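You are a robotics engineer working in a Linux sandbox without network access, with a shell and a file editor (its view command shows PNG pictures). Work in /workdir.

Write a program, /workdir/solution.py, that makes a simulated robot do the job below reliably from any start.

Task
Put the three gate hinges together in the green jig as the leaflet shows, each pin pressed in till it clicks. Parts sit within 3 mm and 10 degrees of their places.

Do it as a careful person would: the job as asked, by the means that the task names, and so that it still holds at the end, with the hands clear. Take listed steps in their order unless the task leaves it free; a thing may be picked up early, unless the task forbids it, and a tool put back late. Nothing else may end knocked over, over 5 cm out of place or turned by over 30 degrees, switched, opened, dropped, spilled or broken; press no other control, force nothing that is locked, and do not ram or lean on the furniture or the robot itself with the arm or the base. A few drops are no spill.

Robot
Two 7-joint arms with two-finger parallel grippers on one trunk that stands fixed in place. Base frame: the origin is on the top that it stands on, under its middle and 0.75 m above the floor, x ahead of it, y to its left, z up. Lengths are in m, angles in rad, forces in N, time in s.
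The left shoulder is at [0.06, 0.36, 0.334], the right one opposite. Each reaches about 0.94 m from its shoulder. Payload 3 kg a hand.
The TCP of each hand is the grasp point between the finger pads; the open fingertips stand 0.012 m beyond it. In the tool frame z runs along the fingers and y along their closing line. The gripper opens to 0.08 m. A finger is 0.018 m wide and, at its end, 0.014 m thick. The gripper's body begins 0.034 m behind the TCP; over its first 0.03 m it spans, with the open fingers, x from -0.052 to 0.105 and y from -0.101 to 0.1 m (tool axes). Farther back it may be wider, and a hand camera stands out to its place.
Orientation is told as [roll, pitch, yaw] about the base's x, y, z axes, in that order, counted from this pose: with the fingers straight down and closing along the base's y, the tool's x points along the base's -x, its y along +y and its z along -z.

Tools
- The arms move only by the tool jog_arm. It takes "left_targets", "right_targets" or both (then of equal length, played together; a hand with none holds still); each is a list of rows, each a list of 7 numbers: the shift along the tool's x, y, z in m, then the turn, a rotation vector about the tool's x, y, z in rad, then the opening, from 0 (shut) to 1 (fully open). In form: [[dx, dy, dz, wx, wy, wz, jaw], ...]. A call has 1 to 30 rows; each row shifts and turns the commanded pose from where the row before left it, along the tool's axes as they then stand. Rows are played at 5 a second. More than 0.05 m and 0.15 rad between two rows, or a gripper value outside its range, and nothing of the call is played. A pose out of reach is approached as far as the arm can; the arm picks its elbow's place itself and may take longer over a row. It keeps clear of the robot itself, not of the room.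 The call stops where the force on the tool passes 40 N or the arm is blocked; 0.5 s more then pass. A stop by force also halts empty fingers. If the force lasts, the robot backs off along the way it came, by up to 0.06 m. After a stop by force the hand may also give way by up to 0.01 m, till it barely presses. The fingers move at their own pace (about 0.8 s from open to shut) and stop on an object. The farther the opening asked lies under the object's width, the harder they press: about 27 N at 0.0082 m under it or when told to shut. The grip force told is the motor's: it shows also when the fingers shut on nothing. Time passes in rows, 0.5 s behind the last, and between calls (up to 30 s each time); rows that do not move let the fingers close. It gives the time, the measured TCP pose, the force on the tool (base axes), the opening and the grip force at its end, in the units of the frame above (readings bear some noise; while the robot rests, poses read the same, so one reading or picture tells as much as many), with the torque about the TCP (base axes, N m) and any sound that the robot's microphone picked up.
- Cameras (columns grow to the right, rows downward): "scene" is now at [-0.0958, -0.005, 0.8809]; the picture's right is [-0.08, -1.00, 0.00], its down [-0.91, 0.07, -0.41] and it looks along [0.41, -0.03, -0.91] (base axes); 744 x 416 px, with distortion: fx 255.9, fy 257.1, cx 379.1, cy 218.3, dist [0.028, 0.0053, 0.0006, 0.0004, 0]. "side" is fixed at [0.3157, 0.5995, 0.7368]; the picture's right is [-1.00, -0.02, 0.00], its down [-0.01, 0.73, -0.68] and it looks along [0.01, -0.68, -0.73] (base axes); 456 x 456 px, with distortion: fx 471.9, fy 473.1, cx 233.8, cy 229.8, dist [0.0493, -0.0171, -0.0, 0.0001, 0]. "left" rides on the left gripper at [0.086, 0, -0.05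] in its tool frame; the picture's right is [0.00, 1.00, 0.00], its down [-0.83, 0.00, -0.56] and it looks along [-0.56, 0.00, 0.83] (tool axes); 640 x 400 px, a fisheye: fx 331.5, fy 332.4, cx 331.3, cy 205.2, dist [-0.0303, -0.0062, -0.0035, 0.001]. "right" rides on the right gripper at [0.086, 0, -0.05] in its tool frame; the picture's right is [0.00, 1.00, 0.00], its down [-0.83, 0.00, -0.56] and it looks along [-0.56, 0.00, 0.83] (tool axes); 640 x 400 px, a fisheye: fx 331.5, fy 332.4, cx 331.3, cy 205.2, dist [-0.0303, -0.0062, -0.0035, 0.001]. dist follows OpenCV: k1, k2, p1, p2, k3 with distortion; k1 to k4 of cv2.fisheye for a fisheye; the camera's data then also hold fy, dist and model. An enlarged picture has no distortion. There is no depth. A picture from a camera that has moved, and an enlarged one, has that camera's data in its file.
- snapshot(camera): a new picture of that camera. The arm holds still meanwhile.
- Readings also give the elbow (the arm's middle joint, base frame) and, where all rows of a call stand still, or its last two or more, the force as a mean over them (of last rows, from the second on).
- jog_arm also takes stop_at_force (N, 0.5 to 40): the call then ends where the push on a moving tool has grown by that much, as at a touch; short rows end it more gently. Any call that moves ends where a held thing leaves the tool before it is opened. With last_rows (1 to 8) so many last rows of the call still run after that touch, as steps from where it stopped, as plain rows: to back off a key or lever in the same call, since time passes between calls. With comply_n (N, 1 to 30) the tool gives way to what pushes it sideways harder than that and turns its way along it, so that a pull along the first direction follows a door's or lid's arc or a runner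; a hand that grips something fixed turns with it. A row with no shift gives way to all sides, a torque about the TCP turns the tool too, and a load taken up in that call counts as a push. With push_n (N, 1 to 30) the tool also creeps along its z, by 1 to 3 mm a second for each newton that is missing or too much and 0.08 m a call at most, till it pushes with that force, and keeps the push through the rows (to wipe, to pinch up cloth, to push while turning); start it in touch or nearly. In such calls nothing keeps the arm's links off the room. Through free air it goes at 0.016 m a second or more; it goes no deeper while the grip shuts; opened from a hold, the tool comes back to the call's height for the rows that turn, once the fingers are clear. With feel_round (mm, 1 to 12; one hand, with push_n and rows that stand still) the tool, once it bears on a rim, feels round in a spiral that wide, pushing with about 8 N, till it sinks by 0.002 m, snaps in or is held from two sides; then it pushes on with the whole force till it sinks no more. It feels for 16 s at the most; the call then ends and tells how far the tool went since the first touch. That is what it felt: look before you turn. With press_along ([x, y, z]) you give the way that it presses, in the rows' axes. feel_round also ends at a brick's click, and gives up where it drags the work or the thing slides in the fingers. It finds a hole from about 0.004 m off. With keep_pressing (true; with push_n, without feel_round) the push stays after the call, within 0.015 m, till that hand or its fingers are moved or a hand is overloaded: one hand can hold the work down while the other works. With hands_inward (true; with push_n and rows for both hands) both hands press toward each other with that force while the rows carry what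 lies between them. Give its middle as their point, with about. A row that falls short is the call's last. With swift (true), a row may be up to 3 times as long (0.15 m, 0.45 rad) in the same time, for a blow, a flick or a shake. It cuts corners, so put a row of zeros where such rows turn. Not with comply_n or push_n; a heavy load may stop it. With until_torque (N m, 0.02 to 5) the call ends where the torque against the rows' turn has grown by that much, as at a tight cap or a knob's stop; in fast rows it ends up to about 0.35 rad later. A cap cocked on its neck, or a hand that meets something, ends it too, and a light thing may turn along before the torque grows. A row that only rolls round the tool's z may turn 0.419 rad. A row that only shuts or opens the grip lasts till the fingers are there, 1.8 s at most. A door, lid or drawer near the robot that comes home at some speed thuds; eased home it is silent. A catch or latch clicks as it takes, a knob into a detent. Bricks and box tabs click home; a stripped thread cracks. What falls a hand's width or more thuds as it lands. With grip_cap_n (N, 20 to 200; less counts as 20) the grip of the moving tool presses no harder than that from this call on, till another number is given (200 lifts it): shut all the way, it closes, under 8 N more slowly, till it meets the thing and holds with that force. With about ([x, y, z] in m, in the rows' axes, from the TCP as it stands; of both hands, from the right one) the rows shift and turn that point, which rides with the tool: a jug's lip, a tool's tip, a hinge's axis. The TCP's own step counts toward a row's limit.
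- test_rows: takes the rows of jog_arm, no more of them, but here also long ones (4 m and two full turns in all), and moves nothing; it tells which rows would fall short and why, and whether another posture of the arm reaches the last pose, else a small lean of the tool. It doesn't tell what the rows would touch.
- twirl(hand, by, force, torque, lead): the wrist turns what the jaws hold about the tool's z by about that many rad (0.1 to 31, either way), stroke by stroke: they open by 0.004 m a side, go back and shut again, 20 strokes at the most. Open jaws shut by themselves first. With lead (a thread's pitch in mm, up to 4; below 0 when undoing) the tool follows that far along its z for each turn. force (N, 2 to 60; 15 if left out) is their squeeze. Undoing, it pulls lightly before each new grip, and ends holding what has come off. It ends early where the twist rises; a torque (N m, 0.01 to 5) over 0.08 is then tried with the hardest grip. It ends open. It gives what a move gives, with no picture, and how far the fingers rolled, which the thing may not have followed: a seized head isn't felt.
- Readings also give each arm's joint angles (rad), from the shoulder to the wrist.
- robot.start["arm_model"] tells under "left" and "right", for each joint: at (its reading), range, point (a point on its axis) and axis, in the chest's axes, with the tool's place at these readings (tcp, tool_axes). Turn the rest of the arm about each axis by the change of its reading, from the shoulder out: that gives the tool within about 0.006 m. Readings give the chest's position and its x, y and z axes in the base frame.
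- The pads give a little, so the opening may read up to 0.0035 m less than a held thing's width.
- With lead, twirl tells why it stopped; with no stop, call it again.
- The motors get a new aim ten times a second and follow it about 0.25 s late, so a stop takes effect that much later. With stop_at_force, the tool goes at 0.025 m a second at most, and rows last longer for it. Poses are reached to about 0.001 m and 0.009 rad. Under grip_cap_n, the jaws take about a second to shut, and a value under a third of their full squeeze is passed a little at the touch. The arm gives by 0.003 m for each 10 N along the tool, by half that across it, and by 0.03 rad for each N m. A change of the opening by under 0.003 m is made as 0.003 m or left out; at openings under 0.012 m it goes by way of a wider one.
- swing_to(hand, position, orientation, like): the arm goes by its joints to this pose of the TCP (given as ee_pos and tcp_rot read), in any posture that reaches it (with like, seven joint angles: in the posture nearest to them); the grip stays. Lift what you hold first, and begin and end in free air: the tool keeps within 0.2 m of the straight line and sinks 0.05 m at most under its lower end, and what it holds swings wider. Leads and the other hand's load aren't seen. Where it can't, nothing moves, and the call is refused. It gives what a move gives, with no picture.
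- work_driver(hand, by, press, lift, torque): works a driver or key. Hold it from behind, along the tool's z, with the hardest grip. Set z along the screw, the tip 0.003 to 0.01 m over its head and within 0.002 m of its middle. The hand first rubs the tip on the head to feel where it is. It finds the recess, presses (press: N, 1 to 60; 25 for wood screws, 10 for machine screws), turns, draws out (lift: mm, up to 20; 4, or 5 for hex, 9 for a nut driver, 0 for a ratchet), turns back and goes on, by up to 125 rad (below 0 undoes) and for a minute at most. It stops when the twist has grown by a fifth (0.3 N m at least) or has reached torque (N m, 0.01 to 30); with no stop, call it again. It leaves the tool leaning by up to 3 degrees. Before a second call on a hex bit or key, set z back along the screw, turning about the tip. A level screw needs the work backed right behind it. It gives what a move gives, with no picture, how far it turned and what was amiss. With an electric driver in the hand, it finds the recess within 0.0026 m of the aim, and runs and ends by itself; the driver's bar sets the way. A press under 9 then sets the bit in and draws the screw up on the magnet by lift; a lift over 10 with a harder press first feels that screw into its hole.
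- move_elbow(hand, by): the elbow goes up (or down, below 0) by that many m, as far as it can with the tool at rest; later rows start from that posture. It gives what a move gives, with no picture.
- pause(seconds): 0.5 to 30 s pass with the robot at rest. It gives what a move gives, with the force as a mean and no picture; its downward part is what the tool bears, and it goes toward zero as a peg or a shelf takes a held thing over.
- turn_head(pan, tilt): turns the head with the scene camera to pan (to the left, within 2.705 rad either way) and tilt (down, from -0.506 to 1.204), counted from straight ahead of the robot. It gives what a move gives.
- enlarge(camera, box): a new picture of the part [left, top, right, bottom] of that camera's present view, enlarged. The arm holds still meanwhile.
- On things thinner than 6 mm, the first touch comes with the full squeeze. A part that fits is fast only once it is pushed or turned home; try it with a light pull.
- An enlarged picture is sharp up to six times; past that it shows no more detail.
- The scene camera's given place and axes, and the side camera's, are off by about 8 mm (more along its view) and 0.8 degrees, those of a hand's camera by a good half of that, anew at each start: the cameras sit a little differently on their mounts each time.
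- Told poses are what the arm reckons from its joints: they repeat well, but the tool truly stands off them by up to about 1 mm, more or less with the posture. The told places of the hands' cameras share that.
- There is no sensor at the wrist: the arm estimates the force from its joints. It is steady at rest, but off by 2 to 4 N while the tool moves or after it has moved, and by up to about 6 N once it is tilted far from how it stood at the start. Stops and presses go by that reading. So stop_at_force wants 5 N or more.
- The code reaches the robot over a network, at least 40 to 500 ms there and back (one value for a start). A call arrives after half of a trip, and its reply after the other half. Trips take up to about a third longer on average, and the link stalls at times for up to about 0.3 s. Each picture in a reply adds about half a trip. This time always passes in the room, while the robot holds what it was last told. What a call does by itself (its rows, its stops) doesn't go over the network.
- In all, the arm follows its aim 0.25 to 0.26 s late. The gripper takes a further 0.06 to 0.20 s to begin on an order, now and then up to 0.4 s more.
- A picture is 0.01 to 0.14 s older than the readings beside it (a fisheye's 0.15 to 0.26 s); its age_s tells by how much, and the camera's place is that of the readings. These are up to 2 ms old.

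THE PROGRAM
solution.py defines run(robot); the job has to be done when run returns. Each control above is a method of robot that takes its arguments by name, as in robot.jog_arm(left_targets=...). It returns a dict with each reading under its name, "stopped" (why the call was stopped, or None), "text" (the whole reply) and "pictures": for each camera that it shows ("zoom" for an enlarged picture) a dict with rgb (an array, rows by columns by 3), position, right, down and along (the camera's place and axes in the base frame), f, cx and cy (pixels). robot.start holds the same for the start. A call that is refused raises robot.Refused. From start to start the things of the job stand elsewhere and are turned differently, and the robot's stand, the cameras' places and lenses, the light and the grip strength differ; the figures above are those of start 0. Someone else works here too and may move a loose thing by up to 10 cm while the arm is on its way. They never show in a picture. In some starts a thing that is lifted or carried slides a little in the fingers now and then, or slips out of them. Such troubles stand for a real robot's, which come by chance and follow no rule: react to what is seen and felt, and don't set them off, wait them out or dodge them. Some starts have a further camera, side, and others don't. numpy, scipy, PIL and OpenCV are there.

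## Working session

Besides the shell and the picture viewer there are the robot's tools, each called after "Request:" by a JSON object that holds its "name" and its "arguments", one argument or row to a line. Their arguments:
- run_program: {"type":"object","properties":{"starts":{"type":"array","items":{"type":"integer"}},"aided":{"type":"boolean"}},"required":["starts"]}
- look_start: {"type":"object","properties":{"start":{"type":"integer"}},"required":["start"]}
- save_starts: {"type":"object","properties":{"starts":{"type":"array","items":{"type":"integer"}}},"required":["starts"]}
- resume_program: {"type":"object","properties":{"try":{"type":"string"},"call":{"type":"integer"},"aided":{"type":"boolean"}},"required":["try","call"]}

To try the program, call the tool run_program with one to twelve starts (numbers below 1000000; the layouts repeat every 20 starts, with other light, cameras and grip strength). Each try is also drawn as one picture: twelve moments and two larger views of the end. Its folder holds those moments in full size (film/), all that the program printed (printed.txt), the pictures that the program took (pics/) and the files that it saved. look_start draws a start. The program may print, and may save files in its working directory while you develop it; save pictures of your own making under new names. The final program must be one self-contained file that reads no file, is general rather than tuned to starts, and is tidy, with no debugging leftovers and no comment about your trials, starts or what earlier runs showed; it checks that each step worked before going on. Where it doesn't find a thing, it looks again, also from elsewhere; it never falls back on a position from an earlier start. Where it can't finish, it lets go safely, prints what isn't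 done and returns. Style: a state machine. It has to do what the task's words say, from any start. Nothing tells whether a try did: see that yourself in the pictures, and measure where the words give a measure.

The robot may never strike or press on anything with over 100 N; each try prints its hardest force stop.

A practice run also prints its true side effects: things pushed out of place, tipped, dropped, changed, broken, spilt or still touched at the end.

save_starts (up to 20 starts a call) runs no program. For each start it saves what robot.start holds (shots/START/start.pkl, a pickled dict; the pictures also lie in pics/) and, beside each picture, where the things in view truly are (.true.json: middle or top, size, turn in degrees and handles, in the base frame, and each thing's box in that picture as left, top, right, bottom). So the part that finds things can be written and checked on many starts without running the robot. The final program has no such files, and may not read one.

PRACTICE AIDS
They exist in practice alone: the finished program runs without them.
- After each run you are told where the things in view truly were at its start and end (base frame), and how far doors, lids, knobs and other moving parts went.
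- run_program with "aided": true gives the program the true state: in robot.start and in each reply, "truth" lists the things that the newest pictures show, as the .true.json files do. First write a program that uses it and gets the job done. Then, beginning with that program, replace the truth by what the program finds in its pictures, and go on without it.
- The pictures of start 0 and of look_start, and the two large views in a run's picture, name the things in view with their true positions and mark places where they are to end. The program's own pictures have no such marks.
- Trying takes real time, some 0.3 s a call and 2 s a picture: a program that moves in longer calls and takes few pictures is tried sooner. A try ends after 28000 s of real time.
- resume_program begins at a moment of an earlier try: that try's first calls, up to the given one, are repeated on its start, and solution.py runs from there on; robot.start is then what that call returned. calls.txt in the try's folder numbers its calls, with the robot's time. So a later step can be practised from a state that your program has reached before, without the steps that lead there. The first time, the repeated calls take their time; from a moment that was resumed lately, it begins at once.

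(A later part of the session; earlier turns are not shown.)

```bash
cd /workdir && ls && wc -l src/*.py && cat build.sh dev.sh && cat src/a_head.py src/b_geom.py src/c_kin.py src/d_space.py
```

```text
bound.pkl
brief.sh
build.sh
cam0.py
cases.py
core.py
dev.py
dev.sh
devlib.py
dimfit.py
dimfit2.py
dimshapes.py
drop1.py
drop2.py
drops.py
e1.py
e2.py
e3.py
e4.py
ed.py
ends.py
exp1.py
exp1run.py
exp2run.py
exp3.py
exp4.py
exp5.py
go46.sh
hard1.pkl
hard2.pkl
harness.py
harness2.py
ims1.pkl
ims4.pkl
insp.txt
inspect0.py
job1.py
job2.py
kin.py
mem.py
misses.py
mont.py
near.pkl
o1.txt
o2.txt
o_new.txt
o_old.txt
offplan.py
offsim.py
pics
probe1.py
probe2.py
r_a.txt
r_b.txt
reach.py
reach2.py
replay.py
runs
scan.py
shots
solution.py
src
src_v1
src_v2
src_v3
src_v4
start0
swings.pkl
t1.py
t10.py
t11.py
t12.py
t13.py
t14.py
t15.py
t16.py
t17.py
t18.py
t19.py
t2.py
t20.py
t21.py
t22.py
t23.py
t24.py
t25.py
t26.py
t27.py
t28.py
t29.py
t3.py
t30.py
t31.py
t32.py
t33.py
t4.py
t40.py
t41.py
t42.py
t43.py
t44.py
t45.py
t46.py
t47.py
t5.py
t50.py
t51.py
t52.py
t53.py
t54.py
t55.py
t56.py
t57.py
t58.py
t59.py
t6.py
t60.py
t61.py
t62.py
t63.py
t64.py
t7.py
t70.py
t71.py
t72.py
t73.py
t74.py
t75.py
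t8.py
t9.py
truth.py
v1.py
x1.py
xlib.py
xlib2.py
   16 src/a_head.py
   74 src/b_geom.py
  109 src/c_kin.py
  140 src/d_space.py
  101 src/e_rig.py
   82 src/f_shape.py
  355 src/g_things.py
  206 src/h_sight.py
  147 src/h_sweep.py
  123 src/i_pilot.py
  195 src/j_scout.py
  425 src/k_job.py
 1973 total
#!/bin/bash
cd /workdir; cat "$@" > solution.py
#!/bin/bash
cd /workdir; ./build.sh src/[a-k]_*.py harness2.py "$@" harness.py && python3 -c "import solution"
"""Assemble three lift-off gate hinges in their jig."""

from collections import namedtuple
from enum import Enum, auto
from itertools import product

import cv2
import numpy as np
from scipy.ndimage import gaussian_filter1d, maximum_filter1d, minimum_filter1d
from scipy.optimize import least_squares, linear_sum_assignment
from scipy.spatial.transform import Rotation

HANDS = ("left", "right")
OTHER = {"left": "right", "right": "left"}
UP = np.array([0.0, 0.0, 1.0])
MM = 0.001


# ---------------------------------------------------------------- poses

POINTING_DOWN = np.diag([-1.0, 1.0, -1.0])


def unit(v):
    return v / (np.linalg.norm(v, axis=-1, keepdims=True) + 1e-12)


def wrap(angle):
    return (angle + np.pi) % (2 * np.pi) - np.pi


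def turn(rotvec):
    return Rotation.from_rotvec(rotvec).as_matrix()


def about_z(angle):
    return turn(np.multiply.outer(angle, UP))


def transposed(m):
    return np.swapaxes(m, -1, -2)


def pose(place=(0, 0, 0), axes=np.eye(3)):
    result = np.eye(4)
    result[:3, :3], result[:3, 3] = axes, place
    return result


def standing(x, y, z, yaw=0.0):
    return pose((x, y, z), about_z(yaw))


def tool_down(place, yaw, pitch=0.0):
    return pose(place, about_z(yaw) @ POINTING_DOWN @ turn((0, pitch, 0)))


def shifted(frame, by):
    return pose(by) @ frame


def inverse(frame):
    return np.linalg.inv(frame)


def apply(frame, points):
    return np.asarray(points) @ frame[:3, :3].T + frame[:3, 3]


def yaw_of(frame):
    return np.arctan2(frame[1, 0], frame[0, 0])


def lean_of(frame):
    return np.arccos(np.clip(frame[2, 2], -1, 1))


def difference(a, b):
    """Shift and turn that lead from pose a to pose b, in the outer axes."""
    return np.r_[b[:3, 3] - a[:3, 3], Rotation.from_matrix(b[:3, :3] @ a[:3, :3].T).as_rotvec()]


def apart(a, b):
    """The level distance between two frames."""
    return np.linalg.norm(a[:2, 3] - b[:2, 3])


def nudged(frame, step):
    """The pose shifted and turned about its own origin, in the outer axes."""
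    return pose(frame[:3, 3] + step[:3], turn(step[3:]) @ frame[:3, :3])


# ---------------------------------------------------------------- arm model

LINK_A = (0, 0, 0, 0.0825, -0.0825, 0, 0.088)
LINK_D = (0.333, 0, 0.316, 0, 0.384, 0, 0)
LINK_TWIST = turn(np.outer((0, -1, 1, 1, -1, 1, 1), (np.pi / 2, 0, 0)))
TOOL_LENGTH = 0.207
ARM_FOOT = {"left": np.array([0.06, 0.36, 0.001]), "right": np.array([0.06, -0.36, 0.001])}
JOINT_SIGN = {"left": np.array([-1, 1, -1, -1, -1, -1, -1]), "right": np.array([1, 1, 1, -1, 1, -1, 1])}
JOINT_ZERO = {"left": np.array([0, 0, 0, 0, 0, np.pi, -np.pi / 4]),
              "right": np.array([0, 0, 0, 0, 0, np.pi, np.pi / 4])}
JOINT_LOW = np.array([-2.862, -1.727, -2.862, 0.105, -2.862, -0.575, -3.647])
JOINT_HIGH = np.array([2.862, 1.727, 2.862, 3.036, 2.862, 3.124, 2.076])

# Balls (x, y, z, radius) that cover the seven links and the gripper's body.
LINK_BALLS = (
    [(0, -.075, 0, .055), (0, -.03, 0, .058), (0, -.04, -.06, .055), (0, -.015, -.11, .057), (0, 0, -.16, .057)],
    [(0, 0, .03, .058), (0, 0, .075, .055), (0, -.06, .04, .055), (0, -.11, .015, .057), (0, -.16, 0, .057)],
    [(0, 0, -.1, .057), (.02, .01, -.055, .055), (.0825, .06, 0, .053), (.0825, .025, 0, .055)],
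    [(0, 0, .025, .055), (0, 0, .06, .053), (-.0825, .1, 0, .056), (-.06, .055, .015, .054)],
    [(0, 0, -.22, .056), (0, .035, -.18, .045), (0, .07, -.13, .036), (0, .085, -.09, .034),
     (0, .09, -.05, .036), (0, .08, 0, .048), (0, .04, 0, .048)],
    [(0, 0, .005, .049), (.045, 0, .005, .047), (.088, .04, 0, .043), (.088, -.01, 0, .045)],
    [(0, 0, .075, .044), (.04, .04, .083, .026), (.058, .058, .083, .022)],
    [(0, y, -.088, .031) for y in (-.074, -.037, 0, .037, .074)]
    + [(0, y, -.058, .024) for y in (-.08, -.053, -.027, 0, .027, .053, .08)]
    + [(0, -.091, -.046, .014), (0, .091, -.046, .014), (-.029, 0, -.058, .024), (.029, 0, -.058, .024)]
    + [(.096, -.012, -.045, .009), (.096, .012, -.045, .009), (.093, 0, -.064, .02), (.06, 0, -.075, .018)],
)
BALL_LINK = np.array([link for link, balls in enumerate(LINK_BALLS, 1) for _ in balls])
BALLS = np.array([ball for balls in LINK_BALLS for ball in balls])


def link_frames(hand, joints):
    """Frames of the foot, the links and the tool, for each row of joint angles."""
    angles = np.atleast_2d(joints) * JOINT_SIGN[hand] + JOINT_ZERO[hand]
    frames = np.tile(pose(ARM_FOOT[hand]), (len(angles), 9, 1, 1))
    step = np.tile(np.eye(4), (len(angles), 1, 1))
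    for i, twist in enumerate(LINK_TWIST):
        step[:, :3, :3] = twist @ about_z(angles[:, i])
        step[:, :3, 3] = twist @ (LINK_A[i], 0, LINK_D[i])
        frames[:, i + 1] = frames[:, i] @ step
    frames[:, 8] = frames[:, 7] @ standing(0, 0, TOOL_LENGTH, np.pi - JOINT_ZERO[hand][6])
    return frames


def postures(hand, tool, count=72):
    """Joint angles that put the tool at a pose, sampled along the last joint."""
    sign, zero = JOINT_SIGN[hand], JOINT_ZERO[hand]
    t7 = np.linspace(JOINT_LOW[6], JOINT_HIGH[6], count) * sign[6] + zero[6]
    axes6 = tool[:3, :3] @ about_z(zero[6] - np.pi) @ transposed(LINK_TWIST[6] @ about_z(t7))
    wrist = tool[:3, 3] - TOOL_LENGTH * tool[:3, 2] - LINK_A[6] * axes6[:, :, 0]
    back = np.einsum("nji,nj->ni", axes6, ARM_FOOT[hand] + LINK_D[0] * UP - wrist)
    upper, fore = np.hypot(LINK_D[2], LINK_A[3]), np.hypot(LINK_D[4], LINK_A[3])
    cosine = (upper ** 2 + fore ** 2 - (back ** 2).sum(1)) / (2 * upper * fore)
    t4 = (np.arccos(np.clip(cosine, -1, 1)) - np.pi
          - np.arctan2(LINK_A[3], LINK_D[2]) - np.arctan2(LINK_A[3], LINK_D[4]))
    elbow = LINK_TWIST[3] @ about_z(t4)
    shoulder = np.einsum("nji,j->ni", elbow, (-LINK_A[3], 0, -LINK_D[2])) - (LINK_A[4], LINK_D[4], 0)
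    sine = back[:, 2] / shoulder[:, 0]
    reached = (np.abs(cosine) < 1) & (np.abs(sine) < 1)
    middle, found = (JOINT_LOW + JOINT_HIGH) / 2, []
    first = np.arcsin(np.clip(sine, -1, 1))
    for t5 in (first, np.pi - first):
        t6 = np.arctan2(shoulder[:, 1], shoulder[:, 0] * np.cos(t5)) - np.arctan2(back[:, 1], back[:, 0])
        axes3 = axes6 @ transposed(elbow @ LINK_TWIST[4] @ about_z(t5) @ LINK_TWIST[5] @ about_z(t6))
        for side in (1, -1):
            t1 = np.arctan2(side * axes3[:, 1, 2], side * axes3[:, 0, 2])
            t2 = side * np.arccos(np.clip(axes3[:, 2, 2], -1, 1))
            t3 = np.arctan2(side * axes3[:, 2, 1], -side * axes3[:, 2, 0])
            joints = wrap((np.stack([t1, t2, t3, t4, t5, t6, t7], 1) - zero) * sign - middle) + middle
            found.append(joints[reached & (joint_room(joints) > 0)])
    return np.concatenate(found)


def joint_room(joints):
    return np.minimum(joints - JOINT_LOW, JOINT_HIGH - joints).min(-1)


def tool_rates(hand, frames):
    """How fast each joint shifts and turns the tool."""
    axes = frames[:, 1:8, :3, 2] * JOINT_SIGN[hand][:, None]
    return np.concatenate([np.cross(axes, frames[:, 8:, :3, 3] - frames[:, 1:8, :3, 3]), axes], 2)


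def agility(hand, frames):
    """How far the arm is from a singular posture."""
    rates = tool_rates(hand, frames)
    return np.sqrt(np.abs(np.linalg.eigvalsh(transposed(rates) @ rates)[:, 0]))


def glide(hand, joints, goals):
    """Postures along straight tool moves (one goal for each row of joints), by least joint motion."""
    joints = np.atleast_2d(joints)
    goals = np.broadcast_to(goals, (len(joints), 4, 4))

    def gap(tools):
        twist = Rotation.from_matrix(goals[:, :3, :3] @ transposed(tools[:, :3, :3])).as_rotvec()
        return np.c_[goals[:, :3, 3] - tools[:, :3, 3], twist]

    steps = 2 + int((np.abs(gap(link_frames(hand, joints)[:, 8])) / ((0.01,) * 3 + (0.1,) * 3)).max())
    track = [joints]
    for left in [*range(steps, 0, -1), 1]:
        frames = link_frames(hand, track[-1])
        rates = tool_rates(hand, frames)
        weights = np.linalg.solve(transposed(rates) @ rates + 1e-6 * np.eye(6), gap(frames[:, 8])[..., None] / left)
        track.append(track[-1] + (rates @ weights)[..., 0])
    return np.stack(track, 1)


# ---------------------------------------------------------------- free space

SELF_PAIRS = np.nonzero((BALL_LINK[:, None] <= 2) & (BALL_LINK[None] >= 5)
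                        | (BALL_LINK[:, None] == 5) & (BALLS[:, None, 2] < -0.1) & (BALL_LINK[None] == 8))
MOVING = BALL_LINK >= 3
GAP_ROBOT, GAP_THINGS, GAP_JOINT = 0.023, 0.004, 0.04

# Near a singular posture, or folded with its elbow far out, the robot takes ways of its own, blind to the room.
LEAST_AGILITY = 0.03
FOLDED_OUTWARD = np.array([2.8, 1.05, 0.42])

# The robot keeps a wide sleeve round each forearm free of the other arm and of the head's mast.
SLEEVE = np.array([(0, 0, z, 0.122) for z in (0, -0.06, -0.12, -0.19, -0.26)])
FOOT_DRUM, FOOT_RADIUS = (0.052, 0.36, 0.124), 0.094
MAST = np.linspace((0, 0, 0.1, -0.006), (-0.07, 0, 0.6, -0.006), 10)


def block(frame, low, high):
    """An obstacle: a box between two corners in the given frame."""
    low, high = np.array(low, float), np.array(high, float)
    return frame @ pose((low + high) / 2), (high - low) / 2


FIXTURES = [
    block(pose(), (-0.11, -0.024, 0), (0.074, 0.024, 0.097)),
    block(pose(), (-0.05, -0.05, 0), (0.05, 0.05, 0.05)),
    block(pose((0, 0, 0.09), turn((0, -0.14, 0))), (-0.025, -0.025, 0), (0.025, 0.025, 0.9)),
    block(pose((-0.1, 0, 0.9)), (-0.08, -0.1, -0.08), (0.08, 0.1, 0.1)),
]


def finger_balls(opening):
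    return np.array([(0, side * (opening / 2 + out), z, radius) for side in (-1, 1)
                     for out, z, radius in ((.007, -.001, .009), (.009, -.012, .011), (.016, -.025, .013))])


def ball_places(frames, links, balls):
    frames = frames[:, links]
    return np.einsum("nkij,kj->nki", frames[..., :3, :3], balls[:, :3]) + frames[..., :3, 3]


def box_gaps(places, radii, boxes):
    """Least distance between balls and boxes, for each row of places."""
    least = np.full(len(places), np.inf)
    for frame, half in boxes:
        outside = np.abs((places - frame[:3, 3]) @ frame[:3, :3]) - half
        gaps = np.linalg.norm(np.maximum(outside, 0), axis=2) + np.minimum(outside.max(2), 0) - radii
        least = np.minimum(least, gaps.min(1))
    return least


def ball_gaps(places, radii, balls):
    """Least distance between moving balls and fixed ones, for each row of places."""
    squares = (places ** 2).sum(2)[..., None] + (balls[:, :3] ** 2).sum(1) - 2 * places @ balls[:, :3].T
    return ((np.sqrt(np.abs(squares)) - balls[:, 3]).min(2) - radii).min(1)


def foot_gaps(places, radii):
    """Least distance between balls and the drums that the robot keeps free round the feet of its arms."""
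    out = np.hypot(places[..., 0] - FOOT_DRUM[0], np.abs(places[..., 1]) - FOOT_DRUM[1]) - FOOT_RADIUS
    return (np.hypot(np.maximum(out, 0), np.maximum(places[..., 2] - FOOT_DRUM[2], 0)) - radii).min(1)


class Space:
    """Where one arm may go while the other stands still; without other_joints, as if that were away.

    extra are the balls that ride on the tool: its fingers and its load. A bolder arm goes nearer to things."""

    def __init__(self, hand, other_joints, boxes, extra, boldness=3.0):
        self.hand, self.boxes, self.extra, self.boldness = hand, FIXTURES + boxes, extra, boldness
        self.other = MAST
        if other_joints is not None:
            frames = link_frames(OTHER[hand], other_joints)
            links, balls = np.r_[BALL_LINK, [5] * len(SLEEVE), 8], np.r_[BALLS, SLEEVE, [(0, 0, 0, 0.06)]]
            self.other = np.r_[MAST, np.c_[ball_places(frames, links, balls)[0], balls[:, 3]]]

    def slack(self, joints):
        """How much more room than needed each posture leaves (below 0: too little)."""
        joints = np.atleast_2d(joints)
        frames = link_frames(self.hand, joints)
        places, radii = ball_places(frames, BALL_LINK, BALLS), BALLS[:, 3]
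        a, b = SELF_PAIRS
        own = (np.linalg.norm(places[:, a] - places[:, b], axis=2) - radii[a] - radii[b]).min(1)
        feet = foot_gaps(places[:, MOVING], radii[MOVING])
        places = np.concatenate([places[:, MOVING], ball_places(frames, [8] * len(self.extra), self.extra)], 1)
        radii = np.r_[radii[MOVING], self.extra[:, 3]]
        arms = ball_gaps(places, radii, self.other)
        sleeve = ball_gaps(ball_places(frames, [5] * len(SLEEVE), SLEEVE), SLEEVE[:, 3], self.other)
        things = np.minimum(box_gaps(places, radii, self.boxes), (places[..., 2] - radii).min(1))
        return np.min([np.min([own, feet, arms, sleeve], axis=0) - GAP_ROBOT, self.boldness * (things - GAP_THINGS),
                       0.25 * (joint_room(joints) - GAP_JOINT), agility(self.hand, frames) - LEAST_AGILITY,
                       0.25 * (FOLDED_OUTWARD - joints[:, 3:6] * (1, -1, 1)).max(1)], axis=0)

    def route(self, start, goal, tries=2400):
        """Postures between which the joints may move straight; None where there is no way."""
        ends = np.array([start, goal])
        end_slack = self.slack(ends)
        end_tools = link_frames(self.hand, ends)[:, 8, :3, 3]

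        def clear(way):
            away = np.linalg.norm(link_frames(self.hand, way)[:, None, 8, :3, 3] - end_tools, axis=2)
            wanted = np.minimum((end_slack - 0.002 + 0.1 * away).min(1), 0.012)
            return self.slack(way) >= wanted

        def straight(a, b):
            way = np.linspace(a, b, 3 + int(np.abs(b - a) @ (12, 12, 12, 12, 6, 6, 4)))
            return clear(way[1::4]).all() and clear(way).all()

        def length(way):
            return (np.linalg.norm(np.diff(way, axis=0) * (1, 1, 1, 1, .6, .6, .3), axis=1) + 0.1).sum()

        if straight(start, goal):
            return [goal]
        random, trees, ways = np.random.default_rng(0), ([[start]], [[goal]]), []
        shares = random.uniform(size=(tries, 1)) + random.normal(size=(tries, 7)) * random.uniform(0, 0.6, (tries, 1))
        strays = random.normal(size=(tries, 7)) * random.uniform(0.04, np.linspace(0.25, 1, tries))[:, None]
        vias = start + (goal - start) * np.clip(shares, 0, 1) + strays
        for via in (via for batch in np.array_split(vias, 24) for via in batch[clear(batch)]):
            links = []
            for tree in trees:
                nearest = tree[:1] + sorted(tree[1:], key=lambda way: length([way[-1], via]))[:3]
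                link = next((way + [via] for way in nearest if straight(way[-1], via)), None)
                if link:
                    tree.append(link)
                    links.append(link)
            if len(links) == 2:
                ways.append(links[0] + links[1][-2::-1])
            if len(ways) >= 8:
                break
        if not ways:
            return None
        way, i = min(ways, key=length), 1
        while i < len(way) - 1:
            if straight(way[i - 1], way[i + 1]):
                del way[i]
            else:
                i += 1
        return way[1:]
```

```bash
cd /workdir && cat src/e_rig.py src/f_shape.py src/g_things.py
```

```text
# ---------------------------------------------------------------- robot

FULL_OPENING = 0.08
REST_POSTURES = np.array([(a, -0.45, heading - a, 2.0, 0, 1.55, 0)
                          for a, heading in ((0, 0), (.3, 0), (-.3, 0), (.6, 0), (-.6, 0), (1., 0), (-1., 0))])


class Trouble(Exception):
    """A step did not go as intended."""


class Slipped(Trouble):
    """The part is no longer between the fingers."""


class Rig:
    """The two arms, moved in the base frame."""

    def __init__(self, robot):
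        self.robot, self.reading = robot, robot.start
        self.aim, self.clicked = {hand: FULL_OPENING for hand in HANDS}, False

    def call(self, tool, **arguments):
        try:
            reply = getattr(self.robot, tool)(**arguments)
        except self.robot.Refused as refusal:
            raise Trouble(f"{tool} was refused: {refusal}") from None
        if "left_ee_pos" in reply:
            self.reading = reply
        self.clicked |= any(sound in str(reply.get("heard")) for sound in ("snap", "click"))
        if "left the tool" in (reply["stopped"] or ""):
            raise Slipped("the part slipped out of the fingers")
        return reply

    def tool(self, hand):
        axes = Rotation.from_euler("xyz", self.reading[hand + "_tcp_rot"]).as_matrix()
        return pose(self.reading[hand + "_ee_pos"], axes @ POINTING_DOWN)

    def joints(self, hand):
        return np.array(self.reading[hand + "_joint angles"])

    def opening(self, hand):
        return self.reading[hand + "_gripper_width"]

    def play(self, hand, rows, tool="jog_arm", **options):
        jaw = float(np.clip(self.aim[hand] / FULL_OPENING, 0, 1))
        return self.call(tool, **{hand + "_targets": [[*map(float, row), jaw] for row in rows]}, **options)

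    def rows(self, hand, goals, strides):
        """Rows, no longer than the strides, that lead the tool straight from pose to pose."""
        tool, rows = self.tool(hand), []
        for goal, stride in zip(goals, np.broadcast_to(strides, len(goals))):
            gap = difference(tool, goal)
            count = 1 + int(max(np.linalg.norm(gap[:3]) / stride, np.linalg.norm(gap[3:]) / 0.1))
            axes = turn(np.outer(np.arange(count) / count, gap[3:])) @ tool[:3, :3]
            rows.extend(np.c_[gap[:3] @ axes, gap[3:] @ axes] / count)
            tool = goal
        return rows

    def jog(self, hand, *goals, strides=0.01, **options):
        return self.play(hand, self.rows(hand, goals, strides), **options)

    def reaches(self, hand, goal):
        return "fall short" not in self.play(hand, self.rows(hand, [goal], 0.02), "test_rows")["text"]

    def push_down(self, hand, force):
        down = -UP @ self.tool(hand)[:3, :3]
        self.play(hand, np.zeros((8, 6)), push_n=force, press_along=down.tolist())

    def set_opening(self, hand, opening):
        self.aim[hand] = opening
        self.play(hand, np.zeros((1, 6)))

    def swing(self, hand, joints):
        """Move the joints straight to a posture, in pieces short enough for the robot to accept.

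        Gives how far the joints ended from it."""
        way = np.linspace(self.joints(hand), joints, 25)
        tools = link_frames(hand, way)[:, 8]
        done, end = 0, len(way) - 1
        while done < end:
            places = tools[done:end + 1, :3, 3]
            stray = np.linalg.norm(places - np.linspace(places[0], places[-1], len(places)), axis=1).max()
            if stray > 0.15 or places[:, 2].min() < places[[0, -1], 2].min() - 0.035:
                end -= 1
                continue
            angles = Rotation.from_matrix(tools[end, :3, :3] @ POINTING_DOWN).as_euler("xyz")
            try:
                reply = self.call("swing_to", hand=hand, position=tools[end, :3, 3].tolist(),
                                  orientation=angles.tolist(), like=way[end].tolist())
            except Trouble as trouble:
                if isinstance(trouble, Slipped) or end == done + 1 or np.abs(way[end] - way[done]).max() < 0.25:
                    raise
                end = done + max(1, (end - done) // 3)
                continue
            if reply["stopped"]:
                raise Trouble(reply["stopped"])
            done, end = end, len(way) - 1
        return np.abs(self.joints(hand) - joints).max()


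# ---------------------------------------------------------------- shapes

RAY_STEPS = np.geomspace(0.001, 0.16, 44)


class Shape:
    """The edges and the solid pieces of a thing, in its own frame.

    Seen side on, rings show as short strokes: they get fewer points then, and the sides of rods get more."""

    def __init__(self, side_on=False):
        self.edges, self.solids, self.rods, self.balls = [], [], [], []
        self.ring_thinning, self.side_count = (3, 28) if side_on else (1, 12)

    def line(self, a, b, count=12):
        a, b = np.array(a, float), np.array(b, float)
        self.edges.append(np.c_[np.linspace(a, b, count + 2)[1:-1], np.tile(unit(b - a), (count, 1))])

    def frame(self, corners, count=12):
        for a, b in zip(corners, np.roll(corners, 1, 0)):
            self.line(a, b, count)

    def ring(self, radius, z, centre=(0, 0), gap=0.0, count=48):
        count //= self.ring_thinning
        angle = gap + (np.arange(count) + 0.5) * 2 * (np.pi - gap) / count
        out = np.c_[np.cos(angle), np.sin(angle), 0 * angle]
        self.edges.append(np.c_[(*centre, z) + radius * out, np.cross(UP, out)])

    def hole(self, centre, radius, count=14):
        """The rim of a hole that runs along y."""
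        out = turn(np.outer(np.arange(count) * 2 * np.pi / count, (0, 1, 0))) @ UP
        self.edges.append(np.c_[centre + radius * out, np.cross((0, 1, 0), out)])

    def slab(self, low, high):
        def inside(points, margin):
            return np.all([(axis > a - margin) & (axis < b + margin) for axis, a, b in zip(points, low, high)], axis=0)
        self.solids.append(inside)

    def rod(self, radius, low, high, centre=(0, 0), bore=-1.0, outlined=True):
        def inside(points, margin):
            x, y, z = points
            out = np.sqrt((x - centre[0]) ** 2 + (y - centre[1]) ** 2)
            return (out < radius + margin) & (out > bore - margin) & (z > low - margin) & (z < high + margin)
        self.solids.append(inside)
        if outlined:
            self.rods.append((radius, low, high, np.array(centre)))

    def ball(self, radius, z):
        def inside(points, margin):
            return points[0] ** 2 + points[1] ** 2 + (points[2] - z) ** 2 < (radius + margin) ** 2
        self.solids.append(inside)
        self.balls.append((radius, z * UP))

    def outline(self, eye):
        """Points and directions of the edges, with the silhouettes seen from eye."""
        extra = Shape()
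        for radius, low, high, centre in self.rods:
            dx, dy = eye[:2] - centre
            spread = np.arccos(min(1.0, radius / np.hypot(dx, dy)))
            for angle in np.arctan2(dy, dx) + np.array([-spread, spread]):
                side = centre + radius * np.array([np.cos(angle), np.sin(angle)])
                extra.line((*side, low), (*side, high), self.side_count)
        for radius, centre in self.balls:
            toward, near = unit(eye - centre), radius / np.linalg.norm(eye - centre)
            across = unit(np.cross(toward, (0.01, 0.02, 1)))
            out = turn(np.outer(np.arange(40) * np.pi / 20, toward)) @ across
            extra.edges.append(np.c_[centre + radius * (near * toward + np.sqrt(1 - near ** 2) * out), np.cross(toward, out)])
        edges = np.concatenate(self.edges + extra.edges)
        return edges[:, :3], edges[:, 3:]

    def holds(self, points, margin=0.0):
        """Which points lie in this shape, grown by margin."""
        axes, held = np.ascontiguousarray(np.moveaxis(points, -1, 0)), np.zeros(points.shape[:-1], bool)
        for inside in self.solids:
            held |= inside(axes, margin)
        return held

    def hides(self, points, eye, margin):
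        """Which points lie behind this shape, grown by margin."""
        return self.holds(points[:, None] + unit(eye - points)[:, None] * RAY_STEPS[:, None], margin).any(1)


# ---------------------------------------------------------------- the things of the job

SIZES = ("small", "medium", "large")
BARREL_RADIUS = np.array([10.5, 12.0, 13.5]) * MM
BARREL_HEIGHT = np.array([42.0, 49.0, 56.0]) * MM
BLADE_REACH = np.array([52.5, 61.0, 69.5]) * MM
BLADE_THICKNESS = 4 * MM
PIN_RADIUS = np.array([6.0, 7.0, 8.0]) * MM
PIN_LENGTH, PIN_DEPTH, WASHER_HEIGHT = 52 * MM, 22 * MM, 5 * MM
PLATE_TOP, SOCKET_TOP, BOARD_TOP, PIN_BLOCK_TOP, POST_TOP = 12 * MM, 28 * MM, 11 * MM, 27 * MM, 20 * MM
JIG_HALF, PIN_BLOCK_HALF = np.array([0.065, 0.13]), np.array([0.09, 0.022])
SOCKETS = np.array([(-0.015, y) for y in (0.085, 0.0, -0.085)])
FINGER_WIDTH, FINGERTIP = 18 * MM, 12 * MM
LEAFLET_HALF_WIDTH, LEAFLET_LENGTH, LEAFLET_LEAN = 0.21, 0.306, np.radians(30)

# A board holds two rows of parts. Its slabs are told from the middle of the second row, with y away from the first.
Board = namedtuple("Board", "kinds slabs")
LEAF_BOARD = Board(("lower leaf", "upper leaf"), [((-0.11, -0.2, 0), (0.11, 0.02, BOARD_TOP))])
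PIN_BOARD = Board(("washer", "pin"), [((-0.1, -0.125, 0), (0.1, 0.045, BOARD_TOP)),
                                      ((*-PIN_BLOCK_HALF, 0), (*PIN_BLOCK_HALF, PIN_BLOCK_TOP))])

# A way to hold a part: the width between the fingers and the poses of the tool, in the part's frame, that serve alike.
Grip = namedtuple("Grip", "cost width tools")


def rectangle(x0, x1, y0, y1, z):
    return np.array([(x0, y0, z), (x1, y0, z), (x1, y1, z), (x0, y1, z)])


def gripper_shape(opening):
    shape = Shape()
    shape.slab((-0.022, -0.104, -0.1), (0.022, 0.104, -0.035))
    for side in (-1, 1):
        for inner, outer, back, front in ((0.0005, 0.015, -0.011, 0.0125), (0.009, 0.028, -0.04, -0.008)):
            low, high = sorted(side * (opening / 2 + np.array([inner, outer])))
            shape.slab((-0.0105, low, back), (0.0105, high, front))
    return shape


def jig_shape():
    """The jig, with x along its slots."""
    shape = Shape()
    x, y = JIG_HALF - 1.25 * MM
    shape.frame(rectangle(-x, x, -y, y, PLATE_TOP), 24)
    shape.slab((-x, -y, 0), (x, y, PLATE_TOP))
    for centre, radius in zip(SOCKETS, BARREL_RADIUS):
        for wider, z in ((5.6, SOCKET_TOP), (2.0, SOCKET_TOP), (0.46, SOCKET_TOP - 1.5 * MM), (5.6, PLATE_TOP)):
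            shape.ring(radius + wider * MM, z, centre, gap=0.45, count=40)
        shape.rod(radius + 5.6 * MM, PLATE_TOP, SOCKET_TOP, centre, bore=radius + 2 * MM)
        near, far = centre[0] + 35.9 * MM, centre[0] + 50.05 * MM
        for side in (-1, 1):
            low, high = sorted(centre[1] + side * np.array([4.54, 8.07]) * MM)
            for z in (PLATE_TOP, 23 * MM):
                shape.frame(rectangle(near, far, low, high, z), 4)
            shape.slab((near, low - 2 * MM * (side > 0), 0), (far, high + 2 * MM * (side < 0), 20 * MM))
            shape.slab((near, low, 0), (far, high, 23 * MM))
    return shape


def solid(*slabs):
    shape = Shape()
    for low, high in slabs:
        shape.slab(low, high)
    return shape


def leaflet_shape():
    """The leaflet on its stand, with x away from the reader: the sheet and its three darkest drawings."""
    shape, face = Shape(), pose(axes=turn((0, LEAFLET_LEAN, 0)))
    for corners, count in (([(210, 3), (-210, 3), (-210, 305), (210, 305)], 16),
                           ([(-107, 13), (-160, 13), (-160, 118), (-107, 118)], 9),
                           ([(195, 203), (163, 217), (104, 184), (135, 170)], 6),
                           ([(92, 68), (5, 24), (-47, 44), (5, 24)], 6)):
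        shape.frame(apply(face, np.insert(corners, 0, 0, axis=1) * MM), count)
    return shape


def barrel_shape(size, upper, notch=0.0, side_on=False):
    shape, radius, height = Shape(side_on), BARREL_RADIUS[size], BARREL_HEIGHT[size]
    shape.ring(radius, 0.5 * MM, gap=notch)
    if upper:
        shape.rod(radius, 0.5 * MM, height - 0.9 * MM)
        shape.ring(radius, height - 0.9 * MM, gap=notch)
        shape.ball(0.61 * radius, height + 2.5 * MM + 0.515 * radius)
    else:
        shape.rod(radius, 0.5 * MM, height - 0.5 * MM, bore=PIN_RADIUS[size] + MM)
        shape.ring(radius - 0.1 * MM, height - 0.3 * MM, gap=notch)
        with_mouth(shape, size)
    return shape


def with_mouth(shape, size):
    """The shape with the mouth of a lower leaf's bore added."""
    shape.ring(PIN_RADIUS[size] + MM, BARREL_HEIGHT[size], count=36)
    shape.ring(PIN_RADIUS[size] + 0.2 * MM, BARREL_HEIGHT[size] - 0.8 * MM, count=24)
    return shape


def with_blade(shape, size):
    """The shape with a leaf's blade added, along x."""
    start, end, low, high = BARREL_RADIUS[size], BLADE_REACH[size] - 0.2 * MM, 0.3 * MM, BARREL_HEIGHT[size] - 0.35 * MM
    for y in (-1.95 * MM, 1.95 * MM):
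        shape.line((start, y, low), (end, y, low), 16)
        shape.line((start, y, high), (end, y, high), 20)
        shape.line((end, y, low), (end, y, high), shape.side_count)
    for z in (low, high):
        shape.line((end, -2 * MM, z), (end, 2 * MM, z), 4)
    shape.slab((start - MM, -1.95 * MM, 0), (end, 1.95 * MM, high))
    return shape


def with_screw_holes(shape, size):
    for y, level in product((-2 * MM, 2 * MM), (0.25, 0.75)):
        shape.hole((BARREL_RADIUS[size] + 0.65 * BARREL_HEIGHT[size], y, level * BARREL_HEIGHT[size]), 2.75 * MM)
    return shape


def pin_shape(size, in_block=False, side_on=False):
    shape, radius = Shape(side_on), PIN_RADIUS[size]
    foot = PIN_BLOCK_TOP - BOARD_TOP if in_block else 0.7 * MM
    shape.rod(radius, foot, PIN_LENGTH - MM)
    shape.ring(radius + 1.5 * MM * in_block, foot)
    shape.ring(radius, PIN_LENGTH - MM)
    shape.ring(radius - MM, PIN_LENGTH)
    return shape


def washer_shape(size):
    shape, radius, bore = Shape(), BARREL_RADIUS[size], PIN_RADIUS[size] + 0.3 * MM
    shape.rod(radius, 0, WASHER_HEIGHT - 0.4 * MM, bore=bore + 0.6 * MM, outlined=False)
    shape.ring(radius, 0.35 * MM)
    shape.ring(radius, WASHER_HEIGHT - 0.4 * MM)
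    shape.ring(bore + 0.6 * MM, WASHER_HEIGHT, count=36)
    shape.ring(bore, WASHER_HEIGHT - 0.6 * MM, count=24)
    return shape


class Part:
    """A loose part: what it is, where it belongs in the jig and where it was last seen.

    Its frame has z along its axis, from its foot. core is its shape as stored, less a blade. It enters its seat
    depth above it, and goes down without force till stand_off above it."""

    def __init__(self, kind, size):
        self.kind, self.size, self.name = kind, size, f"{SIZES[size]} {kind}"
        self.frame, self.home, self.seated = None, None, False
        self.tries, self.bad_grips, self.false_leads = 0, set(), []
        self.radius, self.height, self.reach, self.stand_off = BARREL_RADIUS[size], BARREL_HEIGHT[size], 0.0, 0.0
        self.store_level, shoulder = BOARD_TOP, PLATE_TOP + BARREL_HEIGHT[size]
        if kind == "pin":
            self.shape, self.core = pin_shape(size), pin_shape(size, in_block=True)
            self.side_shape = pin_shape(size, side_on=True)
            self.radius, self.height, self.grip_level = PIN_RADIUS[size], PIN_LENGTH, PIN_LENGTH - 6 * MM
            level, self.depth, self.stand_off = shoulder - PIN_DEPTH, PIN_DEPTH, 5 * MM
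        elif kind == "washer":
            self.shape = self.core = self.side_shape = washer_shape(size)
            self.height, self.grip_level, self.store_level = WASHER_HEIGHT, WASHER_HEIGHT / 2, POST_TOP
            level, self.depth, self.stand_off = shoulder, PIN_LENGTH - PIN_DEPTH, 3 * MM
        else:
            upper = kind == "upper leaf"
            self.shape, self.core = with_blade(barrel_shape(size, upper, 0.2), size), barrel_shape(size, upper)
            self.side_shape = with_screw_holes(with_blade(barrel_shape(size, upper, 0.2, side_on=True), size), size)
            self.reach, self.grip_level = BLADE_REACH[size], self.height - (5 if upper else 8) * MM
            self.height += upper * (2.5 * MM + 1.125 * self.radius)
            level = shoulder + WASHER_HEIGHT if upper else PLATE_TOP
            self.depth = PIN_LENGTH - PIN_DEPTH - WASHER_HEIGHT if upper else SOCKET_TOP - PLATE_TOP
        self.seat = standing(*SOCKETS[size], level, np.pi * (kind == "upper leaf"))
        self.middle = np.array([max(0, self.reach - self.radius), 0, self.height]) / 2
        # A round part shares edges with the part below its seat, so more of it has to be seen there.
        self.convincing = 0.42 if self.reach else 0.52

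    def hang_heights(self):
        """How far above its seat the part may have got stuck."""
        return np.arange(0, self.depth if self.kind == "washer" else 13 * MM, 4 * MM)

    def at_home(self, frame):
        """Whether that is where the part was laid out."""
        known = frame is not None and self.home is not None
        return known and apart(frame, self.home) < 5 * MM and abs(frame[2, 3] - self.store_level) < 2.5 * MM and lean_of(frame) < 0.1

    def stored(self):
        return self.at_home(self.frame)

    def upright(self, frame):
        return standing(*apply(frame, self.grip_level * UP) - self.grip_level * UP, yaw_of(frame))

    def flipped(self, frame):
        """The frame with the barrel's ends exchanged."""
        return frame @ pose((BARREL_HEIGHT[self.size] if self.reach else self.height) * UP, turn((np.pi, 0, 0)))

    def looks(self, frame):
        """The shape to look for from above."""
        return self.shape if abs(frame[2, 2]) > 0.8 else self.side_shape

    def pivot(self, frame):
        return pose(apply(frame, self.middle))

    def points(self, frame):
        return apply(frame, self.shape.outline(apply(inverse(frame), (9, 0, 0)))[0])

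    def resting(self, axes, place):
        """The frame, turned as told, in which the part touches the place's level, with its middle above the place."""
        frame = pose(-axes @ self.middle, axes)
        return shifted(frame, place - self.points(frame)[:, 2].min() * UP)

    def rests(self):
        """All the ways in which the part may have come to rest above the origin, in coarse steps."""
        angles = []
        for lean in np.linspace(0, 180, 11) if self.reach else np.linspace(0, 90, 7):
            rolls = np.linspace(-10, 350, int(1 + 17 * np.sin(np.radians(lean))) if self.reach else 1, endpoint=False)
            angles += product(range(0, 360, 10) if self.reach or lean else [0], [lean], rolls)
        levels = [0, BOARD_TOP] if self.reach else [0, BOARD_TOP, POST_TOP, PIN_BLOCK_TOP]
        in_jig = list(self.seat[2, 3] + self.hang_heights())
        return [self.resting(axes, level * UP) for axes in Rotation.from_euler("ZXZ", angles, degrees=True).as_matrix()
                for level in (levels + in_jig if axes[2, 2] > 0.99 else levels)]

    def corners(self, frame):
        r = self.radius
        points = [*rectangle(-r, r, -r, r, 0), *rectangle(-r, r, -r, r, self.height)]
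        return apply(frame, points + [(self.reach, 0, 0), (self.reach, 0, self.grip_level)])

    def boxes(self):
        r = self.radius
        boxes = [block(self.frame, (-r, -r, 0), (r, r, self.height))]
        if self.reach:
            boxes.append(block(self.frame, (0, -2 * MM, 0), (self.reach, 2 * MM, BARREL_HEIGHT[self.size])))
        return boxes

    def balls(self, in_hand):
        """Balls in the tool's frame that cover the part while it is held."""
        r = self.radius
        levels = np.linspace(min(r, self.height) / 2, self.height - min(r, self.height) / 2, 3)
        middles = [(x, 0, z) for x in np.linspace(0, self.reach - r / 2, 4 if self.reach else 1) for z in levels]
        return np.c_[apply(in_hand, middles), np.full(len(middles), 1.1 * r)]

    def grips(self):
        """The ways to hold the part, handiest first."""
        def tools(out, spins, lean, short=(0, 0, 0)):
            return [standing(out, 0, self.grip_level, np.radians(spin))
                    @ pose(axes=POINTING_DOWN @ turn((0, np.radians(lean), 0))) @ pose(short) for spin in spins]

        round_about = range(0, 360, 15)
        if self.kind == "pin":
            return [Grip(abs(lean) / 25, 2 * self.radius, tools(0, round_about, lean)) for lean in (0, -10, 10, -20, 20)]
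        if self.kind == "washer" and not self.stored():
            return [Grip(abs(lean) / 8, 2 * self.radius, tools(0, round_about, lean, (0, 0, -(10.2 + abs(lean) / 7) * MM)))
                    for lean in (0, -8, 8)]
        if self.kind == "washer":
            return [Grip(abs(lean) / 25 + 60 * out, 2 * self.radius, tools(0, round_about, lean, (out, 0, -7.5 * MM)))
                    for lean, out in ((0, 0), (-8, 0), (8, 0), (-16, 0), (16, 0), (-16, 4 * MM), (-21, 5 * MM))]
        grips = [Grip(abs(by) / 300 + abs(lean) / 25 + 0.8 * (side == 0), 2 * self.radius, tools(0, [side + by], lean))
                 for side, turns in ((180, (0, -15, 15, -30, 30)), (0, (0, -30, 30)))
                 for by in turns for lean in (0, -10, 10)]
        grips += [Grip(0.4 + 20 * out + abs(lean) / 25, BLADE_THICKNESS, tools(out, [side], lean))
                  for out in (self.radius + 15 * MM, self.reach - 11 * MM) for side in (180, 0) for lean in (0, -10, 10)]
        return sorted(grips, key=lambda grip: grip.cost)


class Bench:
    """What is known of the things on the top."""

    def __init__(self):
        self.parts = [Part(kind, size) for kind in ("lower leaf", "pin", "washer", "upper leaf") for size in range(3)]
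        self.jig_shape, self.jig, self.leaflet, self.surveyed = jig_shape(), None, None, False

    def stack(self, size):
        return [part for part in self.parts if part.size == size and part.seated]

    def place_jig(self, frame):
        self.jig = frame
        for part in self.parts:
            if part.seated:
                part.frame = frame @ part.seat

    def note(self, part, frame):
        """Note where a part was seen (None: nowhere), and whether that is its place in the jig."""
        part.frame, part.seated = frame, False
        if frame is not None:
            gap = difference(self.jig @ part.seat, frame)
            turned = part.reach and np.linalg.norm(gap[3:]) > np.radians(6)
            part.seated = np.linalg.norm(gap[:2]) < 2.5 * MM and abs(gap[2]) < 2 * MM and not turned

    def board_frame(self, board):
        """Where a board lies, by the places of its parts; None while one of them is not known."""
        homes = [[part.home for part in self.parts if part.kind == kind] for kind in board.kinds]
        if any(home is None for row in homes for home in row):
            return None
        first, second = np.mean(homes, 1)[:, :2, 3]
        return standing(*second, 0, np.arctan2(*(second - first) * (-1, 1)))

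    def shift_board(self, board, by):
        for part in self.parts:
            if part.kind in board.kinds and part.home is not None:
                if part.stored():
                    part.frame = shifted(part.frame, by)
                part.home = shifted(part.home, by)

    def room_for_washers(self):
        """How near the washers on the pin board are to the foot of an arm."""
        washers = [part.frame for part in self.parts if part.kind == "washer" and part.stored()]
        if self.board_frame(PIN_BOARD) is None or not washers:
            return np.inf
        return min(apart(frame, pose(foot)) for frame in washers for foot in ARM_FOOT.values())

    def boards(self):
        frames = [(board, self.board_frame(board)) for board in (LEAF_BOARD, PIN_BOARD)]
        return [(board, frame) for board, frame in frames if frame is not None]

    def boxes(self, without=()):
        """The obstacles for the arms; where the things are not known yet, the room that they may take."""
        known = [part for part in self.parts if part.frame is not None]
        side = max([0.58] + [0.115 - part.frame[1, 3] for part in known])
        boxes = [block(pose(), (-1, -2, 0), (1, -side, 2)), block(pose(), (0.63, -1, 0), (1, 1, 2))]
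        if self.leaflet is None:
            boxes.append(block(pose(), (0.1, -1, 0), (1, 1, 0.28)))
        else:
            face = self.leaflet @ pose(axes=turn((0, LEAFLET_LEAN, 0)))
            boxes.append(block(face, (-0.005, -LEAFLET_HALF_WIDTH - 0.005, 0), (0.05, LEAFLET_HALF_WIDTH + 0.005, LEAFLET_LENGTH)))
        if not self.surveyed:
            boxes.append(block(pose(), (0.1, -1, 0), (1, 1, 0.09)))
        boxes += [block(frame, *slab) for board, frame in self.boards() for slab in board.slabs]
        if self.jig is not None:
            boxes.append(block(self.jig, (*-JIG_HALF, 0), (*JIG_HALF, PLATE_TOP)))
            boxes += [block(self.jig, (x - 0.018, y - 0.018, 0), (x + 0.05, y + 0.018, SOCKET_TOP - 3 * MM)) for x, y in SOCKETS]
        return boxes + [box for part in known if part not in without for box in part.boxes()]

    def screens(self, near, without=()):
        """The shapes that may hide something at the place near."""
        return [(part.shape, part.frame) for part in self.parts if part.frame is not None and part not in without
                and np.linalg.norm(part.frame[:2, 3] - near[:2, 3]) < 0.12]

    def solids(self, near, without=()):
        """The screens, with the jig, the boards and the washers' posts."""
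        solids = [(self.jig_shape, self.jig), *self.screens(near, without)]
        for part in self.parts:
            if part.kind == "washer" and part.home is not None:
                solids.append((Shape(), part.home))
                solids[-1][0].rod(part.radius - 2 * MM, -POST_TOP, 0)
                solids[-1][0].rod(PIN_RADIUS[part.size] - MM, 0, WASHER_HEIGHT)
        return solids + [(solid(*board.slabs), frame) for board, frame in self.boards()]

    def spans(self):
        return [part.points(part.frame) for part in self.parts if part.frame is not None]

    def has_room(self, part, frame):
        """Whether the part can be at that frame without sinking into something."""
        corners = part.corners(pose())
        points = np.random.default_rng(0).uniform(corners.min(0), corners.max(0), (3000, 3))
        points = apply(frame, points[part.shape.holds(points)])
        sunk = points[:, 2] < -MM
        for shape, place in self.solids(frame, [part]):
            sunk |= shape.holds(apply(inverse(place), points), -MM)
        return sunk.mean() < 0.08 or part.at_home(frame)
```

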